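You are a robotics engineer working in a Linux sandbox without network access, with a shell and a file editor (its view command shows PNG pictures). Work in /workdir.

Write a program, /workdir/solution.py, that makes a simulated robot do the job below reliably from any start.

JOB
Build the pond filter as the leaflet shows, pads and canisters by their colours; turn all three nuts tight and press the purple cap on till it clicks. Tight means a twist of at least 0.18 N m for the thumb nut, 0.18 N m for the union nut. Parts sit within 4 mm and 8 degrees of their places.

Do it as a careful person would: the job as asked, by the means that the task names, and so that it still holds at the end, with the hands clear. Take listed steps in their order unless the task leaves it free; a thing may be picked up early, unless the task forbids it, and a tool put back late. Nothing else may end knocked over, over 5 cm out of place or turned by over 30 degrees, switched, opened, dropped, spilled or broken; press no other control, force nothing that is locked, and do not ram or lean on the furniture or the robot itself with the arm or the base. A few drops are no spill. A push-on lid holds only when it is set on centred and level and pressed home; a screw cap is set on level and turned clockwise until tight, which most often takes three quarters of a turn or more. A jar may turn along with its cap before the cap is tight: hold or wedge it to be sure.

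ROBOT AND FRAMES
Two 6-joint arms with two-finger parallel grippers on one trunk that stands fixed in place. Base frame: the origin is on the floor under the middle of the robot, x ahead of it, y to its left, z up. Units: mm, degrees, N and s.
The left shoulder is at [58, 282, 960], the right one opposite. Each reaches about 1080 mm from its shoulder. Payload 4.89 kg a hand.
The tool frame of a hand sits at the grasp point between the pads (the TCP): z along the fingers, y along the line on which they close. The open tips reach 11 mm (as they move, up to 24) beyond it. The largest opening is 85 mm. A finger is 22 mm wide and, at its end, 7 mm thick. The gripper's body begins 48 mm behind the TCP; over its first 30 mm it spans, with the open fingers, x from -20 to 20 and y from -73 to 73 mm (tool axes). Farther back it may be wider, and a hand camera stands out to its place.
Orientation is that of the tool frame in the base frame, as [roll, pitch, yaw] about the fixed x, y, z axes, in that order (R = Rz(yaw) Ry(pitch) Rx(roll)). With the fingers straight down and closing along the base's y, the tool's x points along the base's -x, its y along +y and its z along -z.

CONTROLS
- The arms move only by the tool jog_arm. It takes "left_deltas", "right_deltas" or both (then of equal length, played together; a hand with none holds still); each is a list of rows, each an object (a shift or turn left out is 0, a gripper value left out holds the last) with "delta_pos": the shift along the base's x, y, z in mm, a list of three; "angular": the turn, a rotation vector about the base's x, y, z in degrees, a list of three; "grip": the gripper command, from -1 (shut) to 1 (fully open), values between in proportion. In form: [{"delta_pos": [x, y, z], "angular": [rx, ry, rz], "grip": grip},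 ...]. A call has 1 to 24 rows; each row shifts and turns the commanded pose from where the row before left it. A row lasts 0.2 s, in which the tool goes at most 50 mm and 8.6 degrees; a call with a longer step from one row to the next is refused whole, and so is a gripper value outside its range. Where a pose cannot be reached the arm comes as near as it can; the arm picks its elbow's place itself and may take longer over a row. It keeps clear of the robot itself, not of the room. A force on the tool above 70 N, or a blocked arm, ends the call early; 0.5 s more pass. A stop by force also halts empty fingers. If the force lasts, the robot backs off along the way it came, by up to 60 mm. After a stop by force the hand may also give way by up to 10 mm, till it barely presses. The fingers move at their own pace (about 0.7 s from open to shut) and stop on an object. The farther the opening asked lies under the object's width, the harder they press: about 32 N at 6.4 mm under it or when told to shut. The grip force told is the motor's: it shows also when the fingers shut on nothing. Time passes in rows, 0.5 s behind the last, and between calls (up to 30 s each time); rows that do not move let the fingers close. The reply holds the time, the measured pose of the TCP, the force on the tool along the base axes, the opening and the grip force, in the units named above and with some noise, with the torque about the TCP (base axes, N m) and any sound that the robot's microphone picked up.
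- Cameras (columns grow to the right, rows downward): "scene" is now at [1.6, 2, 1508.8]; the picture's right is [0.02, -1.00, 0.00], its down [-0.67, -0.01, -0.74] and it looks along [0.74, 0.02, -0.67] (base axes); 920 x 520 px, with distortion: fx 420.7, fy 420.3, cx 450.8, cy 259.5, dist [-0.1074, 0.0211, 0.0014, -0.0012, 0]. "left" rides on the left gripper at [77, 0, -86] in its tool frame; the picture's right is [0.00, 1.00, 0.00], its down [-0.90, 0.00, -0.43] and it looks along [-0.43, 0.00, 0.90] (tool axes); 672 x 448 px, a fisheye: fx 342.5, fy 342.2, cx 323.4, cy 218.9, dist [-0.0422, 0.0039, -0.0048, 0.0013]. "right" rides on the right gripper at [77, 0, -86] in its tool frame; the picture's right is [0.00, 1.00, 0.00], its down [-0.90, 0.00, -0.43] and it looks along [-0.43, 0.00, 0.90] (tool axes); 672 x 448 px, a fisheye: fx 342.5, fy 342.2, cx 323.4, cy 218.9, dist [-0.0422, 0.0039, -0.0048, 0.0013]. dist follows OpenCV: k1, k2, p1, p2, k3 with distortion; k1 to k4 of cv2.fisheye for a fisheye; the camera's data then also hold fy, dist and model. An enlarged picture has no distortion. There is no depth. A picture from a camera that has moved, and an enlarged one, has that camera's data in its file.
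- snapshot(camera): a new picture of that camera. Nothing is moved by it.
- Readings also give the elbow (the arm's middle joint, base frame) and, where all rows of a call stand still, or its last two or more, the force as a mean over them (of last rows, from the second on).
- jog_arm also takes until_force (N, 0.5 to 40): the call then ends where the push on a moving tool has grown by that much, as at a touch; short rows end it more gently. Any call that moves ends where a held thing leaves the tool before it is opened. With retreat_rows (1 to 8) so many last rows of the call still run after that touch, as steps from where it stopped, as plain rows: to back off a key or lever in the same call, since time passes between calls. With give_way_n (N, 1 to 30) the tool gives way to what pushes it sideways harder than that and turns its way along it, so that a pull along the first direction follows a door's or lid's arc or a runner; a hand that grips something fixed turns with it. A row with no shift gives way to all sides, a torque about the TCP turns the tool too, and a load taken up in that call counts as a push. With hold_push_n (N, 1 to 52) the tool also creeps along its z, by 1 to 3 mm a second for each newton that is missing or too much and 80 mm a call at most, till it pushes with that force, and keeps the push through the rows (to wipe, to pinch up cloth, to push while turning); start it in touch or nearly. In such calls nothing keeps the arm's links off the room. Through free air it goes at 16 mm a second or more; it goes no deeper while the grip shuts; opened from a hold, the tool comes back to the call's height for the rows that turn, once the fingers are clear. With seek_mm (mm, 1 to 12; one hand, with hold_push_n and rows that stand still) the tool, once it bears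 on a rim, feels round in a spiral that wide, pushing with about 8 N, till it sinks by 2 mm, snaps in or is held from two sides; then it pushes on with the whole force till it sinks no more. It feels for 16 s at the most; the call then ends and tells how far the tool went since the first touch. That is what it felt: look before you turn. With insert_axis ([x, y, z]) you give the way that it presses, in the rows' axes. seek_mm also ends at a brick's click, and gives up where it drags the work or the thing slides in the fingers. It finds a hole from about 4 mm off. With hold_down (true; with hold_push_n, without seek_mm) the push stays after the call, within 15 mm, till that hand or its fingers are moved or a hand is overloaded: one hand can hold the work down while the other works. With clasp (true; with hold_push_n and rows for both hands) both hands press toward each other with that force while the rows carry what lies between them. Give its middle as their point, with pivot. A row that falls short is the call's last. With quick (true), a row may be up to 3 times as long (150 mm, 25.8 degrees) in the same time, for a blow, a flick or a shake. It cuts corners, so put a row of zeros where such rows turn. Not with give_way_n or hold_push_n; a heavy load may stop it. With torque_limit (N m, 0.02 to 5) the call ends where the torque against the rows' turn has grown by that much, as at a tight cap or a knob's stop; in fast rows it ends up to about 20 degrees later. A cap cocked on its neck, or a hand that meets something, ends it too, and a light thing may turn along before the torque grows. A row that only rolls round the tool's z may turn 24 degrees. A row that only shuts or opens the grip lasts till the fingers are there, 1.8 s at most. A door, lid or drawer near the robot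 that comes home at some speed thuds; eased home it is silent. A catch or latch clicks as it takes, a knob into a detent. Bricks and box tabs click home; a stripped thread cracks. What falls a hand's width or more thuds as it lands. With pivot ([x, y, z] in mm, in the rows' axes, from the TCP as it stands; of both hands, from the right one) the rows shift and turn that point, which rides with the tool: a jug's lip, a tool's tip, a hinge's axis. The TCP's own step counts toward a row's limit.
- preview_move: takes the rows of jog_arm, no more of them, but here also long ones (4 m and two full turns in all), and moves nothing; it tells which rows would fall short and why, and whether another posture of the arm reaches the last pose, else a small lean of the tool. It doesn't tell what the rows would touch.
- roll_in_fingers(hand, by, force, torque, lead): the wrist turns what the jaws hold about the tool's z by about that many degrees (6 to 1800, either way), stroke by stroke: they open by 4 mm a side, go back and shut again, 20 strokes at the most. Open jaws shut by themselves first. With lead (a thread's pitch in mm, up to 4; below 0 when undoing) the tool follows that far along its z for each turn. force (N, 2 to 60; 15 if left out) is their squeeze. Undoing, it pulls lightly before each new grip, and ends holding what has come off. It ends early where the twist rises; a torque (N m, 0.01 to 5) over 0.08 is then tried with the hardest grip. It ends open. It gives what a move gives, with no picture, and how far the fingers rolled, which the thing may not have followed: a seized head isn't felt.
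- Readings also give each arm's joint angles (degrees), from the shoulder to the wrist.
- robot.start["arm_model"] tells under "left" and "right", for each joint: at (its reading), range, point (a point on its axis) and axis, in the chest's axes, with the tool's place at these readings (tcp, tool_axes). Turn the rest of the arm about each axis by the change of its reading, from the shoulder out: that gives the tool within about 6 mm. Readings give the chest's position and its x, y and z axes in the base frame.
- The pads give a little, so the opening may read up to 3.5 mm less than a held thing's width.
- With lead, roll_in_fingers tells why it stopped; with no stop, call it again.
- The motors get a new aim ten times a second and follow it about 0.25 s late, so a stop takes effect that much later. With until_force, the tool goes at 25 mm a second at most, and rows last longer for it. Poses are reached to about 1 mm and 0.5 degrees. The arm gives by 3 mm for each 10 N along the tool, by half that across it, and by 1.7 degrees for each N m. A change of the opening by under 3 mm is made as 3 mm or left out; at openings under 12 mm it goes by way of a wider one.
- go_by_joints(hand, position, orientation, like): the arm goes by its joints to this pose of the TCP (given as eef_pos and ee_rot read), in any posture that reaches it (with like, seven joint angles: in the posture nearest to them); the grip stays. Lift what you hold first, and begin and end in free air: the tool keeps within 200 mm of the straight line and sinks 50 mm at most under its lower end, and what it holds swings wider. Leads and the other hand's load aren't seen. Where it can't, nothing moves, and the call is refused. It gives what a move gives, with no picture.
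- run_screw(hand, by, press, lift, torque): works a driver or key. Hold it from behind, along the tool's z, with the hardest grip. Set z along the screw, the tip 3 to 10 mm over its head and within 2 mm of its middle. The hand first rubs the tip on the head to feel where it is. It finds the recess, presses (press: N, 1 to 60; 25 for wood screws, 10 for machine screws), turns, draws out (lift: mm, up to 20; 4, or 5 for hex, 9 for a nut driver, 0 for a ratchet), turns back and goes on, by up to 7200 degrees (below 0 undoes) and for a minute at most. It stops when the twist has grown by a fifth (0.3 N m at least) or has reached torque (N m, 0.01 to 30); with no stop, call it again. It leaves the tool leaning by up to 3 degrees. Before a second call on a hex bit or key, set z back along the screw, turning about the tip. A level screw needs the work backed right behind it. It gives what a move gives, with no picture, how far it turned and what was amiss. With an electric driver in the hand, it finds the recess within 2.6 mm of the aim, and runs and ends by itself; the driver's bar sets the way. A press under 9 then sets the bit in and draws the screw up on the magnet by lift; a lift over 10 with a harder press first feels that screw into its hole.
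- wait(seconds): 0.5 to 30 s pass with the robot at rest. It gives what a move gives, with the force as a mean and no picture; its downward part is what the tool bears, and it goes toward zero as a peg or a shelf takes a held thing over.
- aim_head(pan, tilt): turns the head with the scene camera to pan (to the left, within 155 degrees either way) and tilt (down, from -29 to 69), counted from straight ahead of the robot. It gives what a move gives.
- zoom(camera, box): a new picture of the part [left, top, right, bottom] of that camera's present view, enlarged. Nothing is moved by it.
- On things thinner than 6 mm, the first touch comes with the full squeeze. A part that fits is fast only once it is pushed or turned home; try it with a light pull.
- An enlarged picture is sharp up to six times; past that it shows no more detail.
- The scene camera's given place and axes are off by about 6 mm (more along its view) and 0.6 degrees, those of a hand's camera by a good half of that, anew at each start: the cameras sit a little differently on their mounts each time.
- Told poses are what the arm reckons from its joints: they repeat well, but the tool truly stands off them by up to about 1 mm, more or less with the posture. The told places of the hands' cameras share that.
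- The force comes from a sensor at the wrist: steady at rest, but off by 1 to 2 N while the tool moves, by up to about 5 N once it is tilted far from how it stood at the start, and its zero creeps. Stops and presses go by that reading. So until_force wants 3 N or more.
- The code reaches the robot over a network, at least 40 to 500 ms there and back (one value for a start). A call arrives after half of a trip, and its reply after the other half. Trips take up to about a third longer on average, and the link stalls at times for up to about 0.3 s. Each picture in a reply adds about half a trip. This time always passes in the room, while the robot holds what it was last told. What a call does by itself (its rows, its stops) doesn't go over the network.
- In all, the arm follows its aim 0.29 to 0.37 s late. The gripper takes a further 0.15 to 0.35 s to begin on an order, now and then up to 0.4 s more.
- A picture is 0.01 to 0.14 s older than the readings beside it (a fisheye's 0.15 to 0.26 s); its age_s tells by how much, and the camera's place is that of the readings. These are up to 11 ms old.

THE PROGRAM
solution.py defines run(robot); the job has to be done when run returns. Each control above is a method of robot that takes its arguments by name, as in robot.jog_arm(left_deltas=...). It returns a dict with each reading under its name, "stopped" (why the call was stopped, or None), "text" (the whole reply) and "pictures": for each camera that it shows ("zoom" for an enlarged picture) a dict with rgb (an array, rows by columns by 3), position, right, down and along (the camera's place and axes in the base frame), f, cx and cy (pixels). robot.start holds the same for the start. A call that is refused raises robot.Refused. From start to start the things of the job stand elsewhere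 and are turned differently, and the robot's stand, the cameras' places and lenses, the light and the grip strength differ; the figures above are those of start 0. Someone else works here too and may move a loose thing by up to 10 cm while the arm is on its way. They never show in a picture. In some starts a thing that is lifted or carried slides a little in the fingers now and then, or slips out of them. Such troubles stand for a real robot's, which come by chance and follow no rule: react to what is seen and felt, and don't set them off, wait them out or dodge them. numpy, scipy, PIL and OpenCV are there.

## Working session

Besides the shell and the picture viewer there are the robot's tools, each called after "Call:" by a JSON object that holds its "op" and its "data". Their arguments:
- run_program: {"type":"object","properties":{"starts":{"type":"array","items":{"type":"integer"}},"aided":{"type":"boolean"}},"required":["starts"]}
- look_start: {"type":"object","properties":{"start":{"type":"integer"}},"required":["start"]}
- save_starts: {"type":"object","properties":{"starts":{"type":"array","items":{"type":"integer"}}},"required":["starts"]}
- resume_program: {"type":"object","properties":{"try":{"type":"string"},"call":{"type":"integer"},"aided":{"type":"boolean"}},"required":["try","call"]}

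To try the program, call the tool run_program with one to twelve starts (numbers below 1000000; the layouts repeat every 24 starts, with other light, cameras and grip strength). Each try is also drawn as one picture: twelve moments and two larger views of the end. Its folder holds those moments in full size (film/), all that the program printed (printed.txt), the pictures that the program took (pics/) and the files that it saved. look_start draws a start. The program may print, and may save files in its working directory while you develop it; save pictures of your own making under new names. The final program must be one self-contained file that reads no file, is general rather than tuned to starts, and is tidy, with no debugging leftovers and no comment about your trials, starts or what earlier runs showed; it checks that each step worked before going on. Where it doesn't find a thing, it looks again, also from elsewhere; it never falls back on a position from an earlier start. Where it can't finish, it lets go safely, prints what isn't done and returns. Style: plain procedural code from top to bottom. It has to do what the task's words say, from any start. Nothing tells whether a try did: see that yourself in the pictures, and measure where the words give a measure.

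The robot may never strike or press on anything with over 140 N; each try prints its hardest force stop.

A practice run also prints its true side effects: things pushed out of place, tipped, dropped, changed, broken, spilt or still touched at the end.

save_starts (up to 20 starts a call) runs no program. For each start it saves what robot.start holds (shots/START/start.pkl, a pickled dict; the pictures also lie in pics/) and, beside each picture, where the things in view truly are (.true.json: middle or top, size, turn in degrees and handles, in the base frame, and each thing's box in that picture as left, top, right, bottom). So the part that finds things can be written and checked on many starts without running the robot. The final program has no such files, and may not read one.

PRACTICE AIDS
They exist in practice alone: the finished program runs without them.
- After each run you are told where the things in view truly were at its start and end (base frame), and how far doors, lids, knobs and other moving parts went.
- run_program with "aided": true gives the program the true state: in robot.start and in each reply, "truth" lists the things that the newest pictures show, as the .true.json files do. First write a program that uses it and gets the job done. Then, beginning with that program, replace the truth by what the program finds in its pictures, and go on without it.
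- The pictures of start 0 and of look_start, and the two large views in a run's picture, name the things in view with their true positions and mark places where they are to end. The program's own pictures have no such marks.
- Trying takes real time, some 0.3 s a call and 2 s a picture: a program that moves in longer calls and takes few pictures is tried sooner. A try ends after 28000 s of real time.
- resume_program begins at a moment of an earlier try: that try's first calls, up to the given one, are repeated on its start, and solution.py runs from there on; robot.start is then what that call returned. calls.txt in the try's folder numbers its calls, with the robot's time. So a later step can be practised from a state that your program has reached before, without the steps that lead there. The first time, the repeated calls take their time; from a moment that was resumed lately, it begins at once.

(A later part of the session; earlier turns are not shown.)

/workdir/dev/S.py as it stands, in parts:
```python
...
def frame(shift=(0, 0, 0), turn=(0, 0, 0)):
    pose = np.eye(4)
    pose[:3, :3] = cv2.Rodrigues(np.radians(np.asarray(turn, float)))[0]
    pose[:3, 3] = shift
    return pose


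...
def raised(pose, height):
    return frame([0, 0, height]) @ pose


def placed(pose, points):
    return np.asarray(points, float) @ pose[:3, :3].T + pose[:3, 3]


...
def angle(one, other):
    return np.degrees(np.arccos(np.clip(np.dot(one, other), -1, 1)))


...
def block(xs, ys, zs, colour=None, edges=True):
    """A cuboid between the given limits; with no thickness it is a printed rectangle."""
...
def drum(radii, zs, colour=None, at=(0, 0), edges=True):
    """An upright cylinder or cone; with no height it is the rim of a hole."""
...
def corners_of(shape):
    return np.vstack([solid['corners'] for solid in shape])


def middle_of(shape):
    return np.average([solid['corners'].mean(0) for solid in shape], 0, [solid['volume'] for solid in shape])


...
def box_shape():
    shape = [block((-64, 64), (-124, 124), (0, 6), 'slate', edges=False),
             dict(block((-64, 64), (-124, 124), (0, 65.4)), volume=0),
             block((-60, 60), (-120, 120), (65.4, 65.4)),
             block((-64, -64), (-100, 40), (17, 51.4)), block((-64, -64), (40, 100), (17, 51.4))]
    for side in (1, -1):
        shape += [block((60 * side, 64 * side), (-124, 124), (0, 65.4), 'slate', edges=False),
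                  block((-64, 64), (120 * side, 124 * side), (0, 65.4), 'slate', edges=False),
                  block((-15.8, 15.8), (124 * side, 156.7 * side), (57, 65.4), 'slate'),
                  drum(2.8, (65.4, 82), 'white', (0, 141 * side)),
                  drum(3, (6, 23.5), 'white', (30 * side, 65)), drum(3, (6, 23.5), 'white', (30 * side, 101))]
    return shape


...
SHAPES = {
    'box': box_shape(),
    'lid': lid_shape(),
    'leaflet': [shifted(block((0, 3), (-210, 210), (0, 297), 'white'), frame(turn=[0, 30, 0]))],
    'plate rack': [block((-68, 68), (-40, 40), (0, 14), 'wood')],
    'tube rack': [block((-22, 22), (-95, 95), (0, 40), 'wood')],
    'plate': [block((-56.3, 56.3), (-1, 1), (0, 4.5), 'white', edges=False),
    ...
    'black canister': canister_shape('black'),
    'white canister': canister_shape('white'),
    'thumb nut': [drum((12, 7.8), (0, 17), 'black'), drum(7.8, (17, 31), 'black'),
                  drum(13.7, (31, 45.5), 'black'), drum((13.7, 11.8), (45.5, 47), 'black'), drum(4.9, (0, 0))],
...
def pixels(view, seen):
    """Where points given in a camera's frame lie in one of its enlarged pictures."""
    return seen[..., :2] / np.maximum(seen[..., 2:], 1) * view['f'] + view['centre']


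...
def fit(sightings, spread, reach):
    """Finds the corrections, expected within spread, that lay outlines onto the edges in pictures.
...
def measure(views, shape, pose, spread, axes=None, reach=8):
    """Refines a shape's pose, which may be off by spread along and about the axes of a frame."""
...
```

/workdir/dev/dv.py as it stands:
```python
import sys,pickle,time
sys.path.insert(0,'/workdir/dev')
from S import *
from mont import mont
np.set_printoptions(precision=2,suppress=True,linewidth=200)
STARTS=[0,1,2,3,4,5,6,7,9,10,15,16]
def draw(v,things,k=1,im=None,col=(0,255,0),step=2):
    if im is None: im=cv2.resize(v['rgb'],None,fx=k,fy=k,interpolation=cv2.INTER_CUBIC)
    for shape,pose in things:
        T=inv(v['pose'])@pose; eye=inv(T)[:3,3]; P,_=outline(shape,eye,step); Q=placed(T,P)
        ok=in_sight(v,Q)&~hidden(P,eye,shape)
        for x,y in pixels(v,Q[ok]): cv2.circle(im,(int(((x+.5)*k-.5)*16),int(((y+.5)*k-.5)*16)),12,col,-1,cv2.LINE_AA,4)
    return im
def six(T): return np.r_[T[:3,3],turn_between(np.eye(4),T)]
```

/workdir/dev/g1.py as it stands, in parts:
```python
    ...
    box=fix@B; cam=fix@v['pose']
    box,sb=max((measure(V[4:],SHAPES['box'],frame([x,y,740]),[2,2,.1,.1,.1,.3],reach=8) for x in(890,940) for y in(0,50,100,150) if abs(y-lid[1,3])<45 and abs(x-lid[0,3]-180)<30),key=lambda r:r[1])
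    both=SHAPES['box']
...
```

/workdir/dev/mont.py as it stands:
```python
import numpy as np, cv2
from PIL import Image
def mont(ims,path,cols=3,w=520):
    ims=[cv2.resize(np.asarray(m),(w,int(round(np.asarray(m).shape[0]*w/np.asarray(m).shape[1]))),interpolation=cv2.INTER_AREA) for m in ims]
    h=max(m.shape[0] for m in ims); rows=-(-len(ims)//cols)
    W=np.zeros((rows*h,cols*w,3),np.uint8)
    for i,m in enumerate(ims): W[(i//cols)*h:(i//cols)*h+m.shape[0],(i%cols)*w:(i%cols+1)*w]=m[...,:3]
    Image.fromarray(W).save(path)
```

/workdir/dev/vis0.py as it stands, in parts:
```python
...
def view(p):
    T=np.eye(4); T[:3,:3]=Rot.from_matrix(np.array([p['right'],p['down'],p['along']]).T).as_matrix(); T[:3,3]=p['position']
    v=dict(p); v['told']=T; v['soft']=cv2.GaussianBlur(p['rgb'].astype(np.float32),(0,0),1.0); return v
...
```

View /workdir/pics/a.png

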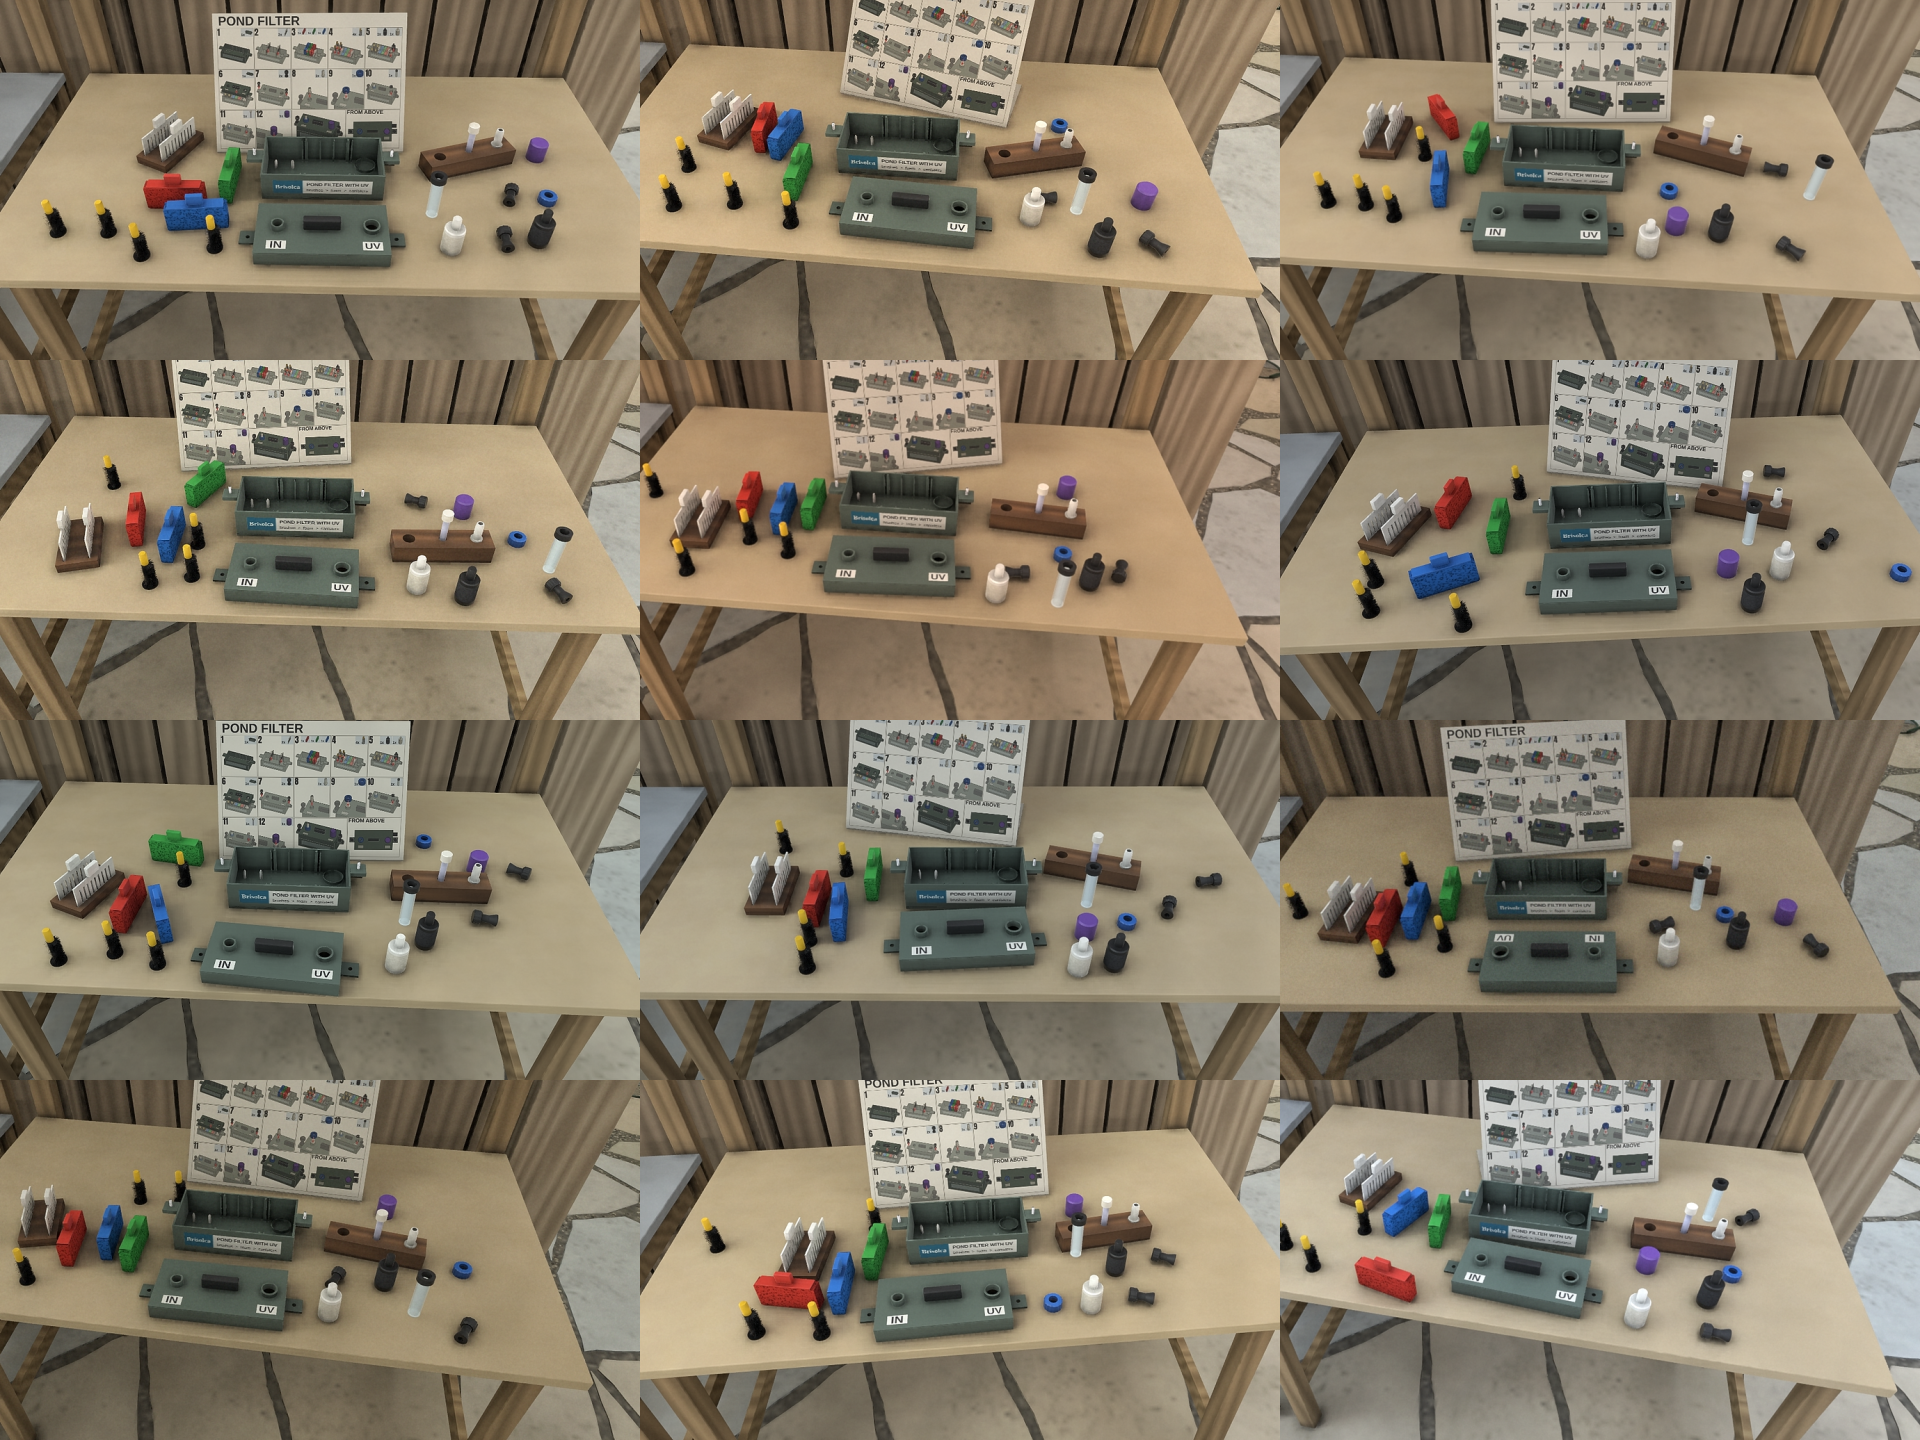

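```bash
cd /workdir && export OPENBLAS_NUM_THREADS=1 && sed -i 's/abs(y-lid\[1,3\])<45 and abs(x-lid\[0,3\]-180)<30/abs(y-lid[1,3])<60 and abs(x-lid[0,3]-185)<45/; s/for y in(0,50,100,150)/for y in(-50,0,50,100,150,200)/' dev/g1.py && python dev/g1.py | tail -6; cat > t1.py <<'E'
from dev.dv import *
for s in range(20):
    d=pickle.load(open(f'shots/{s}/start.pkl','rb'))
    print(s,d['chest position'],d['chest axes'][0],d['head pan, tilt'],d['left_eef_pos'],d['right_eef_pos'])
E
python t1.py
```

```text
6 0.84 0.63 0.801 box [889.06  48.65 741.44] -0.06 lid err [-0.89 -0.92  1.17] L [ 0.18  1.44  0.47  0.29  0.04 -0.4 ] R [ 2.56 -0.02  3.07 -0.31 -0.23  0.04]
7 0.93 0.47 0.883 box [890.3   -0.21 739.27] 0.06 lid err [ 0.69  0.14 -0.83] L [ 1.97 -1.23 -2.07 -0.01  0.02 -0.09] R [-0.19  0.39 -1.05  0.22  0.36  0.05]
9 0.91 0.58 0.877 box [889.86  99.87 739.78] 0.00 lid err [ 0.32 -0.22 -0.32] L [ 3.81 -1.58  1.99 -0.3   0.44  0.13] R [ 0.71  0.4   0.59  0.07 -0.14  0.17]
10 0.94 0.63 0.882 box [889.8  149.75 739.59] -0.04 lid err [-0.71 -0.53 -0.19] L [-0.19  0.85  1.82  0.08 -0.08 -0.25] R [ 0.32  0.82 -0.36  0.   -0.07  0.02]
15 0.87 0.52 0.893 box [890.42  -0.53 738.87] -0.11 lid err [ 0.45 -0.37 -1.18] L [ 2.53 -1.86 -6.51 -0.09 -0.29  0.29] R [-0.45 -0.02 -2.1  -0.06 -0.24  0.31]
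16 0.85 0.43 0.838 box [890.65 100.15 738.69] 0.02 lid err [ 0.61  0.53 -1.5 ] L [-2.14 -0.85  1.62 -0.   -0.25  0.04] R [ 3.59 -2.29 -0.53  0.18  0.07  0.  ]
0 [-0.2, 0.2, 959.8] [1.0, -0.0004, 0.0] [1.3, 42.4] [666.7, 276.6, 1039.8] [533.1, -173.1, 1092.5]
1 [-0.0, -0.0, 960.2] [1.0, -0.0004, 0.0] [6.8, 42.5] [680.7, 348.5, 1066.9] [550.3, -104.1, 1057.1]
2 [-0.1, 0.1, 960.1] [1.0, -0.0004, 0.0] [4.6, 43.7] [580.4, 307.2, 1059.5] [520.3, -208.2, 1009.8]
3 [-0.1, -0.0, 960.0] [1.0, -0.0004, 0.0] [1.3, 42.3] [647.0, 362.7, 1079.0] [543.1, -139.7, 1081.7]
4 [-0.2, 0.1, 960.1] [1.0, -0.0004, 0.0] [4.9, 41.1] [516.6, 306.3, 1076.3] [686.4, -181.0, 1007.9]
5 [0.1, 0.0, 959.9] [1.0, -0.0004, 0.0] [-3.3, 42.1] [642.8, 405.8, 1098.8] [669.9, -186.8, 1036.8]
6 [0.1, -0.0, 960.1] [1.0, -0.0004, 0.0] [3.1, 43.6] [564.7, 306.2, 1022.0] [541.9, -143.9, 1091.2]
7 [-0.0, 0.1, 959.7] [1.0, -0.0004, 0.0] [0.6, 42.9] [502.1, 249.2, 1086.2] [675.5, -283.2, 1059.7]
8 [-0.2, -0.1, 959.9] [1.0, -0.0004, 0.0] [4.7, 43.0] [676.5, 351.0, 1007.2] [541.0, -146.9, 1034.8]
9 [0.1, 0.1, 960.0] [1.0, -0.0004, 0.0] [0.6, 42.6] [670.5, 425.6, 1066.0] [584.5, -204.7, 1065.2]
10 [-0.3, 0.0, 959.9] [1.0, -0.0004, 0.0] [8.4, 44.1] [566.5, 449.4, 1097.2] [552.7, -92.8, 1056.1]
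11 [-0.0, -0.1, 959.9] [1.0, -0.0004, 0.0] [4.9, 42.7] [649.3, 456.6, 1008.4] [553.7, -87.1, 1051.6]
12 [-0.1, -0.1, 959.9] [1.0, -0.0004, 0.0] [3.4, 43.5] [666.3, 457.8, 1092.0] [601.0, -154.7, 993.4]
13 [-0.0, -0.1, 960.0] [1.0, -0.0004, 0.0] [6.2, 44.2] [524.3, 415.9, 1064.8] [557.5, -62.3, 1036.8]
14 [0.0, -0.0, 959.8] [1.0, -0.0004, 0.0] [3.7, 43.2] [586.9, 330.8, 1095.5] [541.9, -142.6, 1090.0]
15 [-0.1, 0.0, 960.0] [1.0, -0.0004, 0.0] [-5.3, 38.8] [574.9, 347.0, 1058.7] [514.7, -222.6, 1039.1]
16 [0.1, 0.1, 959.9] [1.0, -0.0004, 0.0] [12.1, 43.8] [569.0, 409.7, 1097.6] [604.6, -112.4, 1059.9]
17 [-0.0, 0.1, 959.8] [1.0, -0.0004, 0.0] [5.9, 44.3] [685.0, 402.2, 1077.3] [427.1, -561.0, 1103.7]
18 [-0.0, 0.2, 960.3] [1.0, -0.0004, 0.0] [10.0, 41.5] [530.0, 462.7, 1007.7] [556.2, -68.9, 1092.5]
19 [-0.2, -0.1, 960.0] [1.0, -0.0004, 0.0] [0.2, 44.6] [556.9, 271.0, 1003.7] [663.3, -183.8, 1009.4]
```

```bash
cd /workdir && export OPENBLAS_NUM_THREADS=1 && cat > dev/g2.py <<'E'
from dv import *
C=pickle.load(open('dev/cal7.pkl','rb')); ims=[]
for s in STARTS:
    d=pickle.load(open(f'runs/007_start{s}/pics.pkl','rb')); V=d['V']
    for v,c in zip(V,C[s]['cams']): v['pose']=c
    z=C[s]['box'][2,3]
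    T=lambda n:[t for t in d['truth'] if t['name']==n]
    res=[]
    for kind,ts,v in(('tube rack',T('ultraviolet lamp'),V[2]),('plate rack',T('slotted plate'),V[1])):
        if len(ts)<1+(kind=='plate rack'): continue
        P=frame([*np.mean([t['centre'][:2] for t in ts],0),z],[0,0,ts[0]['yaw']+90]); sh=SHAPES[kind]; size=np.ptp(corners_of(sh),axis=0)
        g=lambda x:P@frame([x[0],x[1],0],[0,0,x[2]])@np.diag([*(1+x[3:]/size),1])
        x,q=fit([(v,sh,lambda x:inv(v['pose'])@g(x))],[1.5,1.5,1,6,6,3],10)
        res.append('%s %.2f %s %s'%(kind,q,x[:3],size+x[3:]))
        if s in(0,3,9):
            im=draw(v,[(sh,g(x))],2); c=(pixels(v,placed(inv(v['pose'])@P,[[0,0,30]]))[0]*2).astype(int); ims.append(im[max(0,c[1]-200):c[1]+200,max(0,c[0]-300):c[0]+300])
    print(s,*res)
mont(ims,'pics/a.png',3,500)
E
python dev/g2.py
```

```text
0 tube rack 0.93 [-0.07  0.12 -0.43] [ 55.43 199.11  39.55] plate rack 0.86 [-0.02  2.91 -0.47] [139.25  79.48  19.55]
1 tube rack 0.95 [-0.79  0.63 -0.14] [ 55.51 199.38  39.47] plate rack 0.74 [ 0.08  2.74 -0.17] [139.95  79.48  19.52]
2 tube rack 0.97 [ 0.35 -0.73 -0.35] [ 55.74 199.91  39.23] plate rack 0.84 [-0.2   2.2  -0.32] [139.43  79.46  19.4 ]
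3 tube rack 0.93 [ 0.34  0.17 -0.33] [ 55.78 199.89  39.44] plate rack 0.81 [-0.26  2.83 -0.01] [139.65  79.24  19.48]
4 tube rack 0.95 [ 0.1   0.83 -0.19] [ 55.48 200.11  39.42] plate rack 0.72 [-0.9  -0.39  0.09] [139.38  71.94  19.17]
5 tube rack 0.90 [ 0.51  0.52 -0.1 ] [ 55.73 199.88  39.42] plate rack 0.82 [-1.03  1.89  0.34] [139.8   79.2   19.46]
6 tube rack 0.91 [-1.67 -1.33 -0.1 ] [ 55.72 199.79  39.41] plate rack 0.85 [-0.09  1.26 -0.38] [139.66  79.57  19.6 ]
7 tube rack 0.91 [0.88 0.85 0.13] [ 55.72 199.67  39.34] plate rack 0.91 [-0.36  2.36  0.02] [139.7   79.82  19.5 ]
9 tube rack 0.93 [ 0.24  0.08 -0.19] [ 55.43 199.62  39.47] plate rack 0.72 [ 0.25  2.09 -0.24] [140.02  79.56  19.45]
10 tube rack 0.92 [-0.04  0.44  0.53] [ 55.53 199.94  39.5 ] plate rack 0.77 [-1.87  0.29 -0.07] [139.42  74.99  19.53]
15 tube rack 0.85 [-0.46  0.06 -0.22] [ 55.58 199.59  39.42] plate rack 0.78 [0.51 2.23 0.45] [139.95  79.94  19.67]
16 tube rack 0.90 [ 0.53  0.15 -0.06] [ 55.58 199.62  39.13] plate rack 0.71 [0.1  2.36 0.58] [139.56  78.05  19.39]
```

View /workdir/pics/a.png

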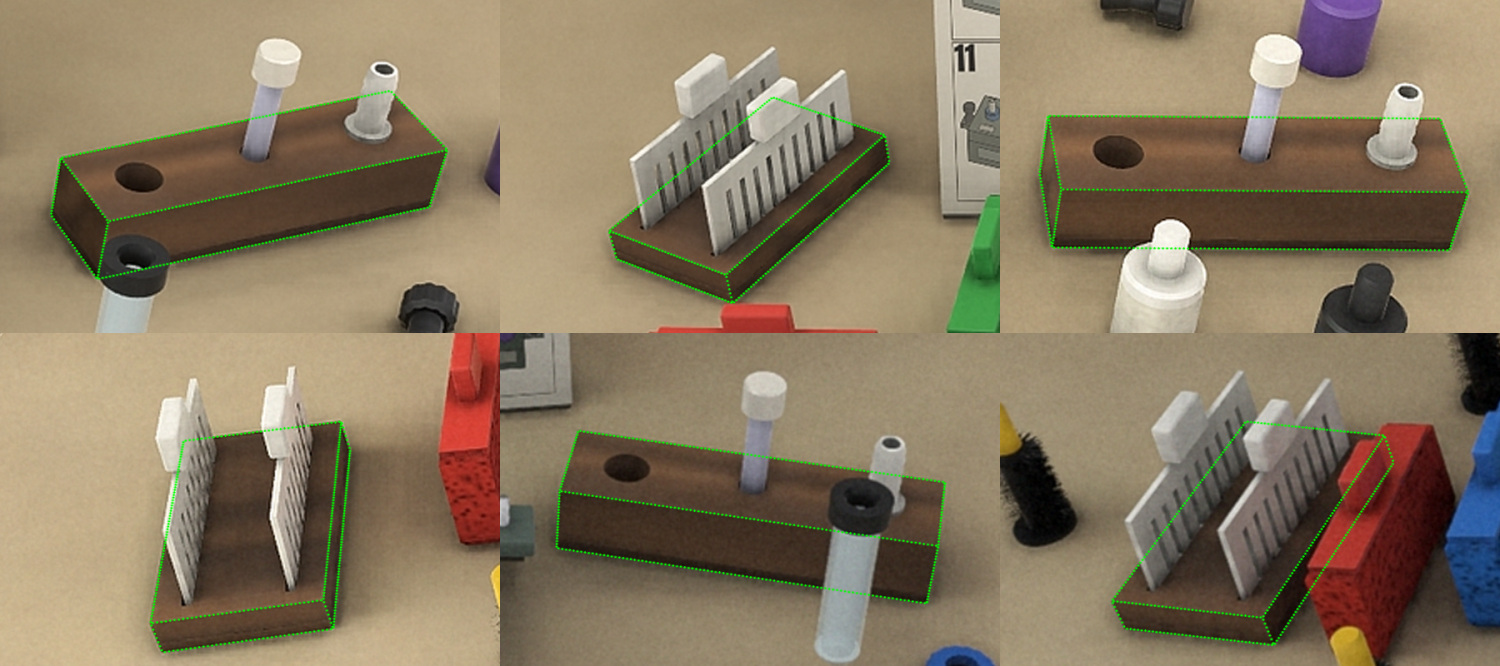

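```bash
cd /workdir && export OPENBLAS_NUM_THREADS=1 && sed -i "s/block((-68, 68), (-40, 40), (0, 14), 'wood')/block((-70, 70), (-40, 40), (0, 19.6), 'wood')/; s/block((-22, 22), (-95, 95), (0, 40), 'wood')/block((-28, 28), (-100, 100), (0, 39.6), 'wood')/" src/p1_shapes.py && cat src/p*.py > dev/S.py && cat > t1.py <<'E'
from dev.dv import *
from scipy.optimize import least_squares
C=pickle.load(open('dev/cal7.pkl','rb'))
for s,px in((0,[(213,13),(407,13),(219,151),(404,152)]),(9,[(1441-1280,728-720),(1622-1280,718-720),(1455-1280,860-720),(1631-1280,848-720)]),(6,[(216,-3),(410,-1),(221,140),(404,140)])):
    v=pickle.load(open(f'runs/007_start{s}/pics.pkl','rb'))['V'][0]; v['pose']=C[s]['cams'][0]; px=np.array(px)*920/640
    P=lambda x:frame([x[0],x[1],741],[0,0,x[2]])@frame(turn=[0,x[3],0])@np.diag([1,x[4]/420,x[5]/297,1])
    r=least_squares(lambda x:(pixels(v,placed(inv(v['pose'])@P(x),[[0,210,297],[0,-210,297],[0,210,0],[0,-210,0]]))-px).ravel(),[1000,0,0,20,420,297])
    sh=[block((0,0),(-210,210),(0,297))]
    x,q=fit([(v,sh,lambda x:inv(v['pose'])@P(r.x+x))],[3,3,1,3,3,3],6)
    print(r.x,r.x+x,q)
E
python t1.py
```

```text
[983.53  27.05   1.24  30.68 420.03 301.83] [984.26  29.4    1.4   29.61 422.44 301.89] 0.81418097
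[1056.09  122.7     7.37   35.81  423.04  306.37] [1055.48  121.29    7.41   30.56  423.57  303.58] 1.0
[998.28   3.33   2.79  30.6  421.28 309.26] [1000.34    5.58    2.49   29.52  423.44  309.26] 0.75646156
```

```bash
cd /workdir && export OPENBLAS_NUM_THREADS=1 && python - <<'E'
s=open('src/p1_shapes.py').read()
s=s.replace("block((0, 3), (-210, 210), (0, 297), 'white')","block((0, 3), (-212, 212), (1, 303), 'paper')")
s=s.replace("""             block((-60, 60), (-120, 120), (65.4, 65.4)),
             block((-64, -64), (-100, 40), (17, 51.4)), block((-64, -64), (40, 100), (17, 51.4))]
""","""             block((-60, 60), (-120, 120), (65.4, 65.4))]
""")
s=s.replace("""drum(3, (6, 23.5), 'white', (30 * side, 65)), drum(3, (6, 23.5), 'white', (30 * side, 101))]
    return shape
""","""drum(3, (6, 23.5), at=(30 * side, 65)), drum(3, (6, 23.5), at=(30 * side, 101))]
    return shape + [block((-64, -64), (-100, 40), (17, 51.4), 'paper'), block((-64, -64), (40, 100), (17, 51.4))]
""")
open('src/p1_shapes.py','w').write(s)
E
cat src/p*.py > dev/S.py; cat >> dev/dv.py <<'E'
KIND={'filter brush':'brush','slotted plate':'plate','coarse foam pad':'blue pad','medium foam pad':'green pad','fine foam pad':'red pad','zeolite canister':'white canister','carbon canister':'black canister','filter lid':'lid','quartz sleeve':'sleeve','ultraviolet lamp':'lamp','hose tail':'hose tail','thumb nut':'thumb nut'}
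def true_pose(t): return frame([*t['centre'][:2],t['foot_top_z'][0]],[0,0,t['yaw']+90])
def load7(s):
    C=pickle.load(open('/workdir/dev/cal7.pkl','rb'))[s]; d=pickle.load(open(f'/workdir/runs/007_start{s}/pics.pkl','rb'))
    for v,c in zip(d['V'],C['cams']): v['raw']=v['pose']; v['pose']=c
    return d['V'],d['truth'],C
E
cat > dev/g3.py <<'E'
from dv import *
from collections import defaultdict
D=defaultdict(list)
def feats(rgb,tab):
    l=np.log((rgb+12.)/(tab+12.)); return np.stack([l.mean(-1),l[...,0]-l[...,1],l[...,2]-l[...,1]],-1)
for s in STARTS:
    V,tr,C=load7(s); v=V[0]; rgb=cv2.GaussianBlur(v['rgb'],(0,0),.7).astype(float)
    things=[(KIND[t['name']],true_pose(t)) for t in tr if t['name'] not in('thumb nut',)]+[('box',C['box'])]
    things+=[('tube rack',frame([0,0,-6])@p) for k,p in things if k=='lamp']
    lab=np.zeros(rgb.shape[:2],np.uint8); names=[None]
    for k,p in sorted(things,key=lambda t:-t[1][0,3]-(t[0]=='tube rack')*30):
        for so in SHAPES[k]:
            if so['colour']:
                n=(k,so['colour'])
                if n not in names: names.append(n)
                cv2.fillConvexPoly(lab,cv2.convexHull(np.round(16*pixels(v,placed(inv(v['pose'])@p,so['corners']))).astype(np.int32)),names.index(n),shift=4)
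    tm=np.zeros_like(lab); cv2.fillConvexPoly(tm,cv2.convexHull(pixels(v,placed(inv(v['pose'])@C['box'],block((-250,60),(-500,500),(0,0))['corners'])).astype(np.int32)),1)
    tab=np.median(rgb[tm>0],0); F=feats(rgb,tab); print(s,tab,end=' ')
    D['table'].append(F[(tm>0)&(cv2.dilate(lab,np.ones((5,5)))==0)])
    for i,n in enumerate(names[1:],1):
        m=cv2.erode((lab==i).astype(np.uint8),np.ones((3,3)))>0; D[n].append(F[m])
        if n in(('white canister','white'),('lid','slate')): print(np.median(F[m],0),end=' ')
    print()
for n,f in D.items():
    f=np.vstack(f); print(n,*np.percentile(f,[8,50,92],axis=0).T)
E
python dev/g3.py
```

```text
0 [147. 130. 108.] [-0.28 -0.21  0.07] [ 0.31 -0.08  0.08] 
1 [150. 131. 102.] [ 0.35 -0.06  0.11] [-0.22 -0.19  0.1 ] 
2 [148. 132. 109.] [-0.29 -0.19  0.08] [ 0.29 -0.07  0.1 ] 
3 [135. 118. 100.] [-0.17 -0.22  0.04] [ 0.45 -0.1   0.06] 
4 [125. 104.  87.] [-0.16 -0.19  0.03] [ 0.48 -0.07  0.04] 
5 [124. 114. 102.] [ 0.38 -0.07  0.06] [-0.25 -0.2   0.05] 
6 [134. 124. 102.] [ 0.35 -0.08  0.11] [-0.25 -0.21  0.1 ] 
7 [130. 121. 107.] [-0.27 -0.21  0.07] [ 0.34 -0.08  0.08] 
9 [121. 109.  92.] [ 0.31 -0.08  0.09] [-0.27 -0.2   0.08] 
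10 [107.  96.  81.] [-0.14 -0.2   0.03] [ 0.42 -0.07  0.06] 
15 [136. 119. 105.] [-0.16 -0.23  0.03] [ 0.45 -0.11  0.04] 
16 [147. 132. 123.] [-0.2  -0.25  0.05] [ 0.39 -0.11  0.05] 
table [-0.28  0.17  0.32] [-0.04 -0.    0.02] [-0.1  -0.05 -0.01]
('plate', 'white') [-0.78  0.05  0.46] [-0.11 -0.06  0.1 ] [-0.03  0.08  0.13]
('tube rack', 'wood') [-0.87 -0.53 -0.26] [0.11 0.15 0.18] [-0.15 -0.1  -0.04]
('hose tail', 'white') [-0.31  0.3   0.55] [-0.12 -0.08 -0.02] [0.04 0.08 0.14]
('lamp', 'white') [-0.5   0.35  0.62] [-0.11 -0.07  0.15] [-0.09  0.1   0.24]
('box', 'slate') [-1.08 -0.61 -0.26] [-0.26 -0.21 -0.16] [0.02 0.06 0.12]
('box', 'white') [0.2  0.42 0.58] [-0.13 -0.1  -0.08] [0.09 0.13 0.18]
('box', 'paper') [-0.13  0.2   0.4 ] [-0.13 -0.1  -0.08] [0.06 0.09 0.14]
('green pad', 'green') [-0.92 -0.62 -0.2 ] [-0.94 -0.85 -0.69] [-0.6  -0.53 -0.45]
('red pad', 'red') [-1.08 -0.61 -0.22] [0.78 0.93 1.01] [-0.07 -0.01  0.1 ]
('sleeve', 'white') [0.3  0.41 0.53] [-0.18 -0.14 -0.1 ] [0.08 0.12 0.18]
('sleeve', 'black') [-1.21 -0.79 -0.54] [-0.12 -0.08 -0.03] [0.04 0.12 0.17]
('blue pad', 'blue') [-0.83 -0.5  -0.08] [-0.83 -0.73 -0.56] [0.55 0.63 0.69]
('brush', 'black') [-1.99 -1.53 -0.27] [-0.13 -0.07  0.01] [-0.06  0.09  0.18]
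('brush', 'yellow') [-0.18 -0.02  0.18] [0.06 0.1  0.12] [-1.02 -0.91 -0.55]
('black canister', 'black') [-1.05 -0.83 -0.61] [-0.13 -0.09 -0.03] [0.03 0.13 0.18]
('lid', 'slate') [-0.56 -0.24 -0.11] [-0.24 -0.2  -0.16] [0.02 0.05 0.1 ]
('lid', 'black') [-1.2  -0.91 -0.57] [-0.19 -0.14 -0.09] [0.08 0.13 0.18]
('lid', 'white') [-0.27  0.48  0.65] [-0.13 -0.11 -0.09] [0.07 0.11 0.16]
('white canister', 'white') [0.14 0.38 0.6 ] [-0.11 -0.08 -0.05] [0.03 0.08 0.13]
```

```bash
cd /workdir && export OPENBLAS_NUM_THREADS=1 && cat > src/p5_search.py <<'E'


# ---------------------------------------------------------------- finding by colour

# Brightness, redness and blueness (logarithms, relative to the table top), and their spreads.
COLOURS = {
    'table': ([-.05, 0, 0], [.25, .03, .04]),
    'slate': ([-.6, -.21, .11], [.4, .04, .04]),
    'white': ([.1, -.09, .15], [.35, .04, .06]),
    'black': ([-1.3, -.09, .16], [.4, .045, .06]),
    'wood': ([-.75, .15, -.05], [.3, .05, .06]),
    'blue': ([-.6, -.7, .66], [.5, .18, .15]),
    'green': ([-.7, -.8, -.45], [.5, .2, .17]),
    'red': ([-.7, .85, .04], [.5, .2, .13]),
    'yellow': ([-.15, .1, -.8], [.4, .08, .22]),
    'purple': ([-.5, .35, .8], [.5, .15, .2]),
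}
WORK_AREA = block((580, 1300), (-800, 800), (0, 0))['corners']
SLOTS = {
    'plate': ('plate rack', [(0, y, 6) for y in (-24, 24)]),
    'lamp': ('tube rack', [(0, y, 6) for y in (-68, 0, 68)]),
    'sleeve': ('tube rack', [(0, y, 6) for y in (-68, 68)]),
    'hose tail': ('tube rack', [(0, y, 29) for y in (-68, 68)]),
}
FIXTURES = ('box', 'leaflet', 'plate rack', 'tube rack')


def is_round(kind):
    return all(len(solid['corners']) > 8 for solid in SHAPES[kind])


def resting(kind, tip):
    """A part on a flat top at the origin, tipped about its x by roughly that angle."""
    poses = [frame(turn=[tip + extra, 0, 0]) for extra in (np.arange(-14, 14, .5) if tip % 180 else [0])]
    poses = [raised(pose, -placed(pose, corners_of(SHAPES[kind]))[:, 2].min()) for pose in poses]
    return min(poses, key=lambda pose: placed(pose, middle_of(SHAPES[kind]))[2])


def stances(kind, tip):
    if kind in ('box', 'leaflet'):
        turns = range(-30, 31, 5)
    elif tip == 0 and is_round(kind):
        turns = [0]
    else:
        turns = range(0, 360, 15) if tip else range(0, 360 if kind == 'lid' else 180, 10)
    rest = resting(kind, tip)
    return [frame(turn=[0, 0, turn]) @ rest for turn in turns]


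def patches(view, shape, pose):
    """The colour and the outline in the picture of each solid."""
    seen = inv(view['pose']) @ pose
    return [(solid['colour'], cv2.convexHull(pixels(view, placed(seen, solid['corners'])).astype(np.float32)))
            for solid in shape]


def silhouette(view, shape, pose):
    mask = np.zeros(view['rgb'].shape[:2], np.uint8)
    for _, hull in patches(view, shape, pose):
        cv2.fillConvexPoly(mask, np.round(hull).astype(np.int32), 1)
    return cv2.dilate(mask, np.ones((5, 5), np.uint8)) > 0


def on_level(view, spots, height):
    """The points at a height that are seen at the given pixels."""
    rays = np.c_[(np.atleast_2d(spots) - view['centre']) / view['f'], np.ones(len(np.atleast_2d(spots)))]
    rays, eye = rays @ view['pose'][:3, :3].T, view['pose'][:3, 3]
    return eye + rays * (height - eye[2]) / np.minimum(rays[:, 2:], -1e-3)


def in_work_area(points):
    return ((points > WORK_AREA.min(0)) & (points < WORK_AREA.max(0)))[:, :2].all(1)


def pixel_grid(view, step):
    rows, columns = view['rgb'].shape[:2]
    return np.mgrid[step // 2:columns:step, step // 2:rows:step].reshape(2, -1).T


def colour_maps(view, table, things):
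    """For each colour, how likely each pixel shows it, leaving out what the known things explain."""
    logs = np.log(cv2.GaussianBlur(view['rgb'].astype(np.float32), (0, 0), .8) + 12)
    tones = np.dstack([logs.mean(2), logs[..., 0] - logs[..., 1], logs[..., 2] - logs[..., 1]])
    blind = np.any([silhouette(view, shape, pose) for shape, pose in view['blinds'] + [([], np.eye(4))]], 0)
    covered = np.any([blind] + [silhouette(view, SHAPES[thing['kind']], thing['pose']) for thing in things], 0)
    grid = pixel_grid(view, 5)
    columns, rows = grid[in_work_area(on_level(view, grid, table)) & ~covered[grid[:, 1], grid[:, 0]]].T
    samples = tones[rows, columns] if len(rows) > 50 else tones.reshape(-1, 3)
    for _ in range(2):
        distance = norm((samples - np.median(samples, 0)) / COLOURS['table'][1], axis=1)
        samples = samples[distance <= np.percentile(distance, 70)]
    tones -= np.median(samples, 0)
    maps = {name: (1 + (((tones - mean) / spread) ** 2).sum(2, dtype=np.float32) / 6) ** -5
            for name, (mean, spread) in COLOURS.items()}
    total = sum(maps.values()) + 2e-4
    maps = {name: likely / total * ~blind for name, likely in maps.items()}
    maps['paper'] = maps['white'] + .5 * maps['slate']
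    maps['known'] = blind.astype(np.float32)
    for thing in things:
        explain(view, maps, thing)
    return maps


def explain(view, maps, thing):
    mask = silhouette(view, SHAPES[thing['kind']], thing['pose'])
    colours = {solid['colour'] for solid in SHAPES[thing['kind']]} - {None}
    for colour in colours | {'paper'} | ({'white', 'black', 'slate'} if 'paper' in colours else set()):
        maps[colour][mask] = 0
    maps['known'][mask] = 1


def match(view, maps, shape, pose, slack):
    """Slides a shape's coloured silhouette by up to slack pixels; gives the best merit and its pose."""
    parts = [(colour, hull) for colour, hull in patches(view, shape, pose) if colour]
    spots = np.vstack([hull[:, 0] for _, hull in parts])
    low, size = spots.min(0).astype(int) - 5, np.ptp(spots, axis=0).astype(int) + 11
    if size.max() > 700:
        return 0, pose
    colours = sorted({colour for colour, _ in parts})
    canvas = np.zeros(size[::-1], np.uint8)
    for colour, hull in parts:
        cv2.fillConvexPoly(canvas, np.round(16 * (hull - low)).astype(np.int32), 1 + colours.index(colour), shift=4)
    shift = np.c_[np.eye(2), slack - low]
    near = {name: cv2.warpAffine(maps[name], shift, size + 2 * slack, flags=cv2.INTER_NEAREST)
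            for name in colours + ['table', 'known']}
    areas = [(canvas == 1 + index).astype(np.float32) for index in range(len(colours))]
    roots = np.sqrt([area.sum() + 1 for area in areas])
    inside = sum(cv2.matchTemplate(near[colour] - near['table'], area, cv2.TM_CCORR) / root
                 for colour, area, root in zip(colours, areas, roots)) / roots.sum()
    ring = ((cv2.dilate(canvas, np.ones((9, 9), np.uint8)) > 0) & (canvas == 0)).astype(np.float32)
    setting = np.maximum(near['table'], .8 * near['known']) - near[colours[roots.argmax()]]
    merit = inside * (.5 + .5 * cv2.matchTemplate(setting, ring, cv2.TM_CCORR) / ring.sum())
    _, best, _, spot = cv2.minMaxLoc(merit)
    middle = placed(pose, middle_of(shape))
    moved = on_level(view, pixels(view, placed(inv(view['pose']), middle)) + spot - slack, middle[2])
    return best * in_work_area(moved)[0], frame(moved[0] - middle) @ pose


def search(view, maps, table, kind, tip):
    """The best merit and pose of a thing of this kind anywhere on the table."""
    shape, step = SHAPES[kind], int(view['f'] / 8)
    colour = max((solid for solid in shape if solid['colour']), key=lambda solid: solid['volume'])['colour']
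    poses = stances(kind, tip)
    grid = pixel_grid(view, step)
    middles = on_level(view, grid, table + placed(poses[0], middle_of(shape))[2])
    amounts = cv2.blur(maps[colour], (step, step))[grid[:, 1], grid[:, 0]] * step ** 2
    needed = sum(solid['volume'] for solid in shape) ** (2 / 3) * (view['f'] / norm(middles - view['pose'][:3, 3], axis=1)) ** 2
    found = [(0, poses[0])]
    for middle in middles[(amounts > .2 * needed) & in_work_area(middles + [50, 0, 0])]:
        found += [match(view, maps, shape, frame(middle - placed(pose, middle_of(shape))) @ pose, step // 2 + 2)
                  for pose in poses]
    found.sort(key=lambda result: -result[0])
    return max((match(view, maps, shape, pose, 4) for _, pose in found[:12]), key=lambda result: result[0])


def survey(view, table, things, kinds):
    """Adds to things those of the listed kinds that show in the view. Big kinds have to come first."""
    maps = colour_maps(view, table, things)
    for kind in kinds:
        rack, slots = SLOTS.get(kind, (None, []))
        found = [match(view, maps, SHAPES[kind], thing['pose'] @ frame(slot), 1)
                 for thing in things if thing['kind'] == rack for slot in slots]
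        for tip in (0,) if kind in FIXTURES + ('lid',) else (0, 90):
            found.append(search(view, maps, table, kind, tip))
        merit, pose = max(found, key=lambda result: result[0])
        if merit > .1:
            pose, share = measure([view], SHAPES[kind], pose, [2, 2, .01, .01, .01, 4], reach=10)
            things.append(dict(kind=kind, pose=pose, seated=False, merit=merit, share=share, alts=[f[0] for f in found]))
            explain(view, maps, things[-1])
E
cat src/p*.py > dev/S.py; cat > dev/g4.py <<'E'
from dv import *
KIT=['lid','box','leaflet','tube rack','plate rack','red pad','green pad','blue pad','cap','union nut']+['brush']*4+['plate']*2+['sleeve','white canister','lamp','hose tail','black canister']+['thumb nut']*2
ims=[]
for s in [int(a) for a in sys.argv[1:]]:
    V,tr,C=load7(s); v=V[0]; things=[]; t0=time.time()
    survey(v,C['box'][2,3],things,KIT); print(s,'%.1fs'%(time.time()-t0))
    o=[]
    for t in things:
        c=placed(t['pose'],[0,0,np.ptp(corners_of(SHAPES[t['kind']])[:,2])/2]); e=[norm(c-u['centre']) for u in tr if KIND[u['name']]==t['kind']]
        o.append('%s %.2f/%.2f%s%s'%(t['kind'],t['merit'],t['share'],' LY'*int(t['pose'][2,2]<.5),' ERR%.0f'%min(e) if e and min(e)>3 else ''))
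    print(' | '.join(o))
    ims.append(draw(v,[(SHAPES[t['kind']],t['pose']) for t in things],1,step=5,col=(255,0,255))[:450])
mont(ims,'pics/a.png',2,920)
E
python dev/g4.py 0 4 10 15
```

```text
0 17.0s
lid 0.76/0.97 | box 0.51/0.91 | leaflet 0.66/0.81 | tube rack 0.71/0.95 | plate rack 0.33/0.85 | red pad 0.54/0.74 | green pad 0.60/0.88 | blue pad 0.72/0.77 | cap 0.86/0.86 | union nut 0.75/0.92 | brush 0.72/0.64 LY ERR39 | brush 0.67/0.93 | brush 0.64/0.97 | brush 0.63/0.96 | plate 0.60/0.75 ERR11 | plate 0.46/0.31 ERR636 | sleeve 0.80/0.93 | white canister 0.88/0.83 | lamp 0.63/0.55 LY ERR649 | hose tail 0.73/0.62 ERR54 | black canister 0.79/0.70 LY ERR33 | thumb nut 0.69/0.77 LY | thumb nut 0.59/0.80 LY ERR127
4 16.1s
lid 0.69/0.91 | box 0.64/0.84 | leaflet 0.53/0.94 | tube rack 0.69/0.97 | plate rack 0.33/0.64 | red pad 0.57/0.84 | green pad 0.65/0.90 | blue pad 0.60/0.85 | cap 0.81/0.87 | union nut 0.64/0.67 LY | brush 0.63/0.89 | brush 0.63/0.92 | brush 0.60/0.94 | brush 0.56/0.84 | plate 0.54/0.62 ERR10 | plate 0.57/0.76 ERR9 | sleeve 0.76/0.92 | white canister 0.85/0.87 | lamp 0.72/0.63 LY ERR94 | hose tail 0.77/0.64 ERR52 | black canister 0.76/0.90 | thumb nut 0.62/0.67 LY | thumb nut 0.60/0.75 LY ERR204
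10 16.6s
lid 0.80/0.93 | box 0.73/0.87 | leaflet 0.51/1.00 | tube rack 0.70/0.95 | plate rack 0.41/0.84 | red pad 0.62/0.90 | green pad 0.70/0.91 | blue pad 0.63/0.93 | cap 0.62/0.86 | union nut 0.77/0.94 | brush 0.63/0.91 | brush 0.62/0.96 | brush 0.43/0.65 ERR3 | brush 0.38/0.42 LY ERR492 | plate 0.49/0.37 ERR695 | plate 0.49/0.73 | sleeve 0.79/0.93 | white canister 0.79/0.91 | lamp 0.55/0.58 LY ERR792 | hose tail 0.76/0.66 ERR47 | black canister 0.23/0.48 LY ERR49 | thumb nut 0.68/0.79 LY ERR255 | thumb nut 0.49/0.69 LY
15 14.8s
lid 0.77/0.95 | box 0.65/0.88 | leaflet 0.56/0.42 | tube rack 0.55/0.89 | plate rack 0.25/0.80 | red pad 0.72/0.85 | green pad 0.65/0.90 | blue pad 0.67/0.89 | cap 0.75/0.69 LY | union nut 0.78/0.83 LY | brush 0.66/0.97 | brush 0.64/0.93 | brush 0.63/0.91 | brush 0.37/0.59 ERR537 | plate 0.56/0.64 | plate 0.50/0.71 | sleeve 0.77/0.92 | white canister 0.88/0.86 | lamp 0.68/0.59 LY ERR90 | hose tail 0.74/0.63 ERR49 | black canister 0.14/0.50 LY ERR670 | thumb nut 0.68/0.87 LY ERR129 | thumb nut 0.66/0.73 LY
```

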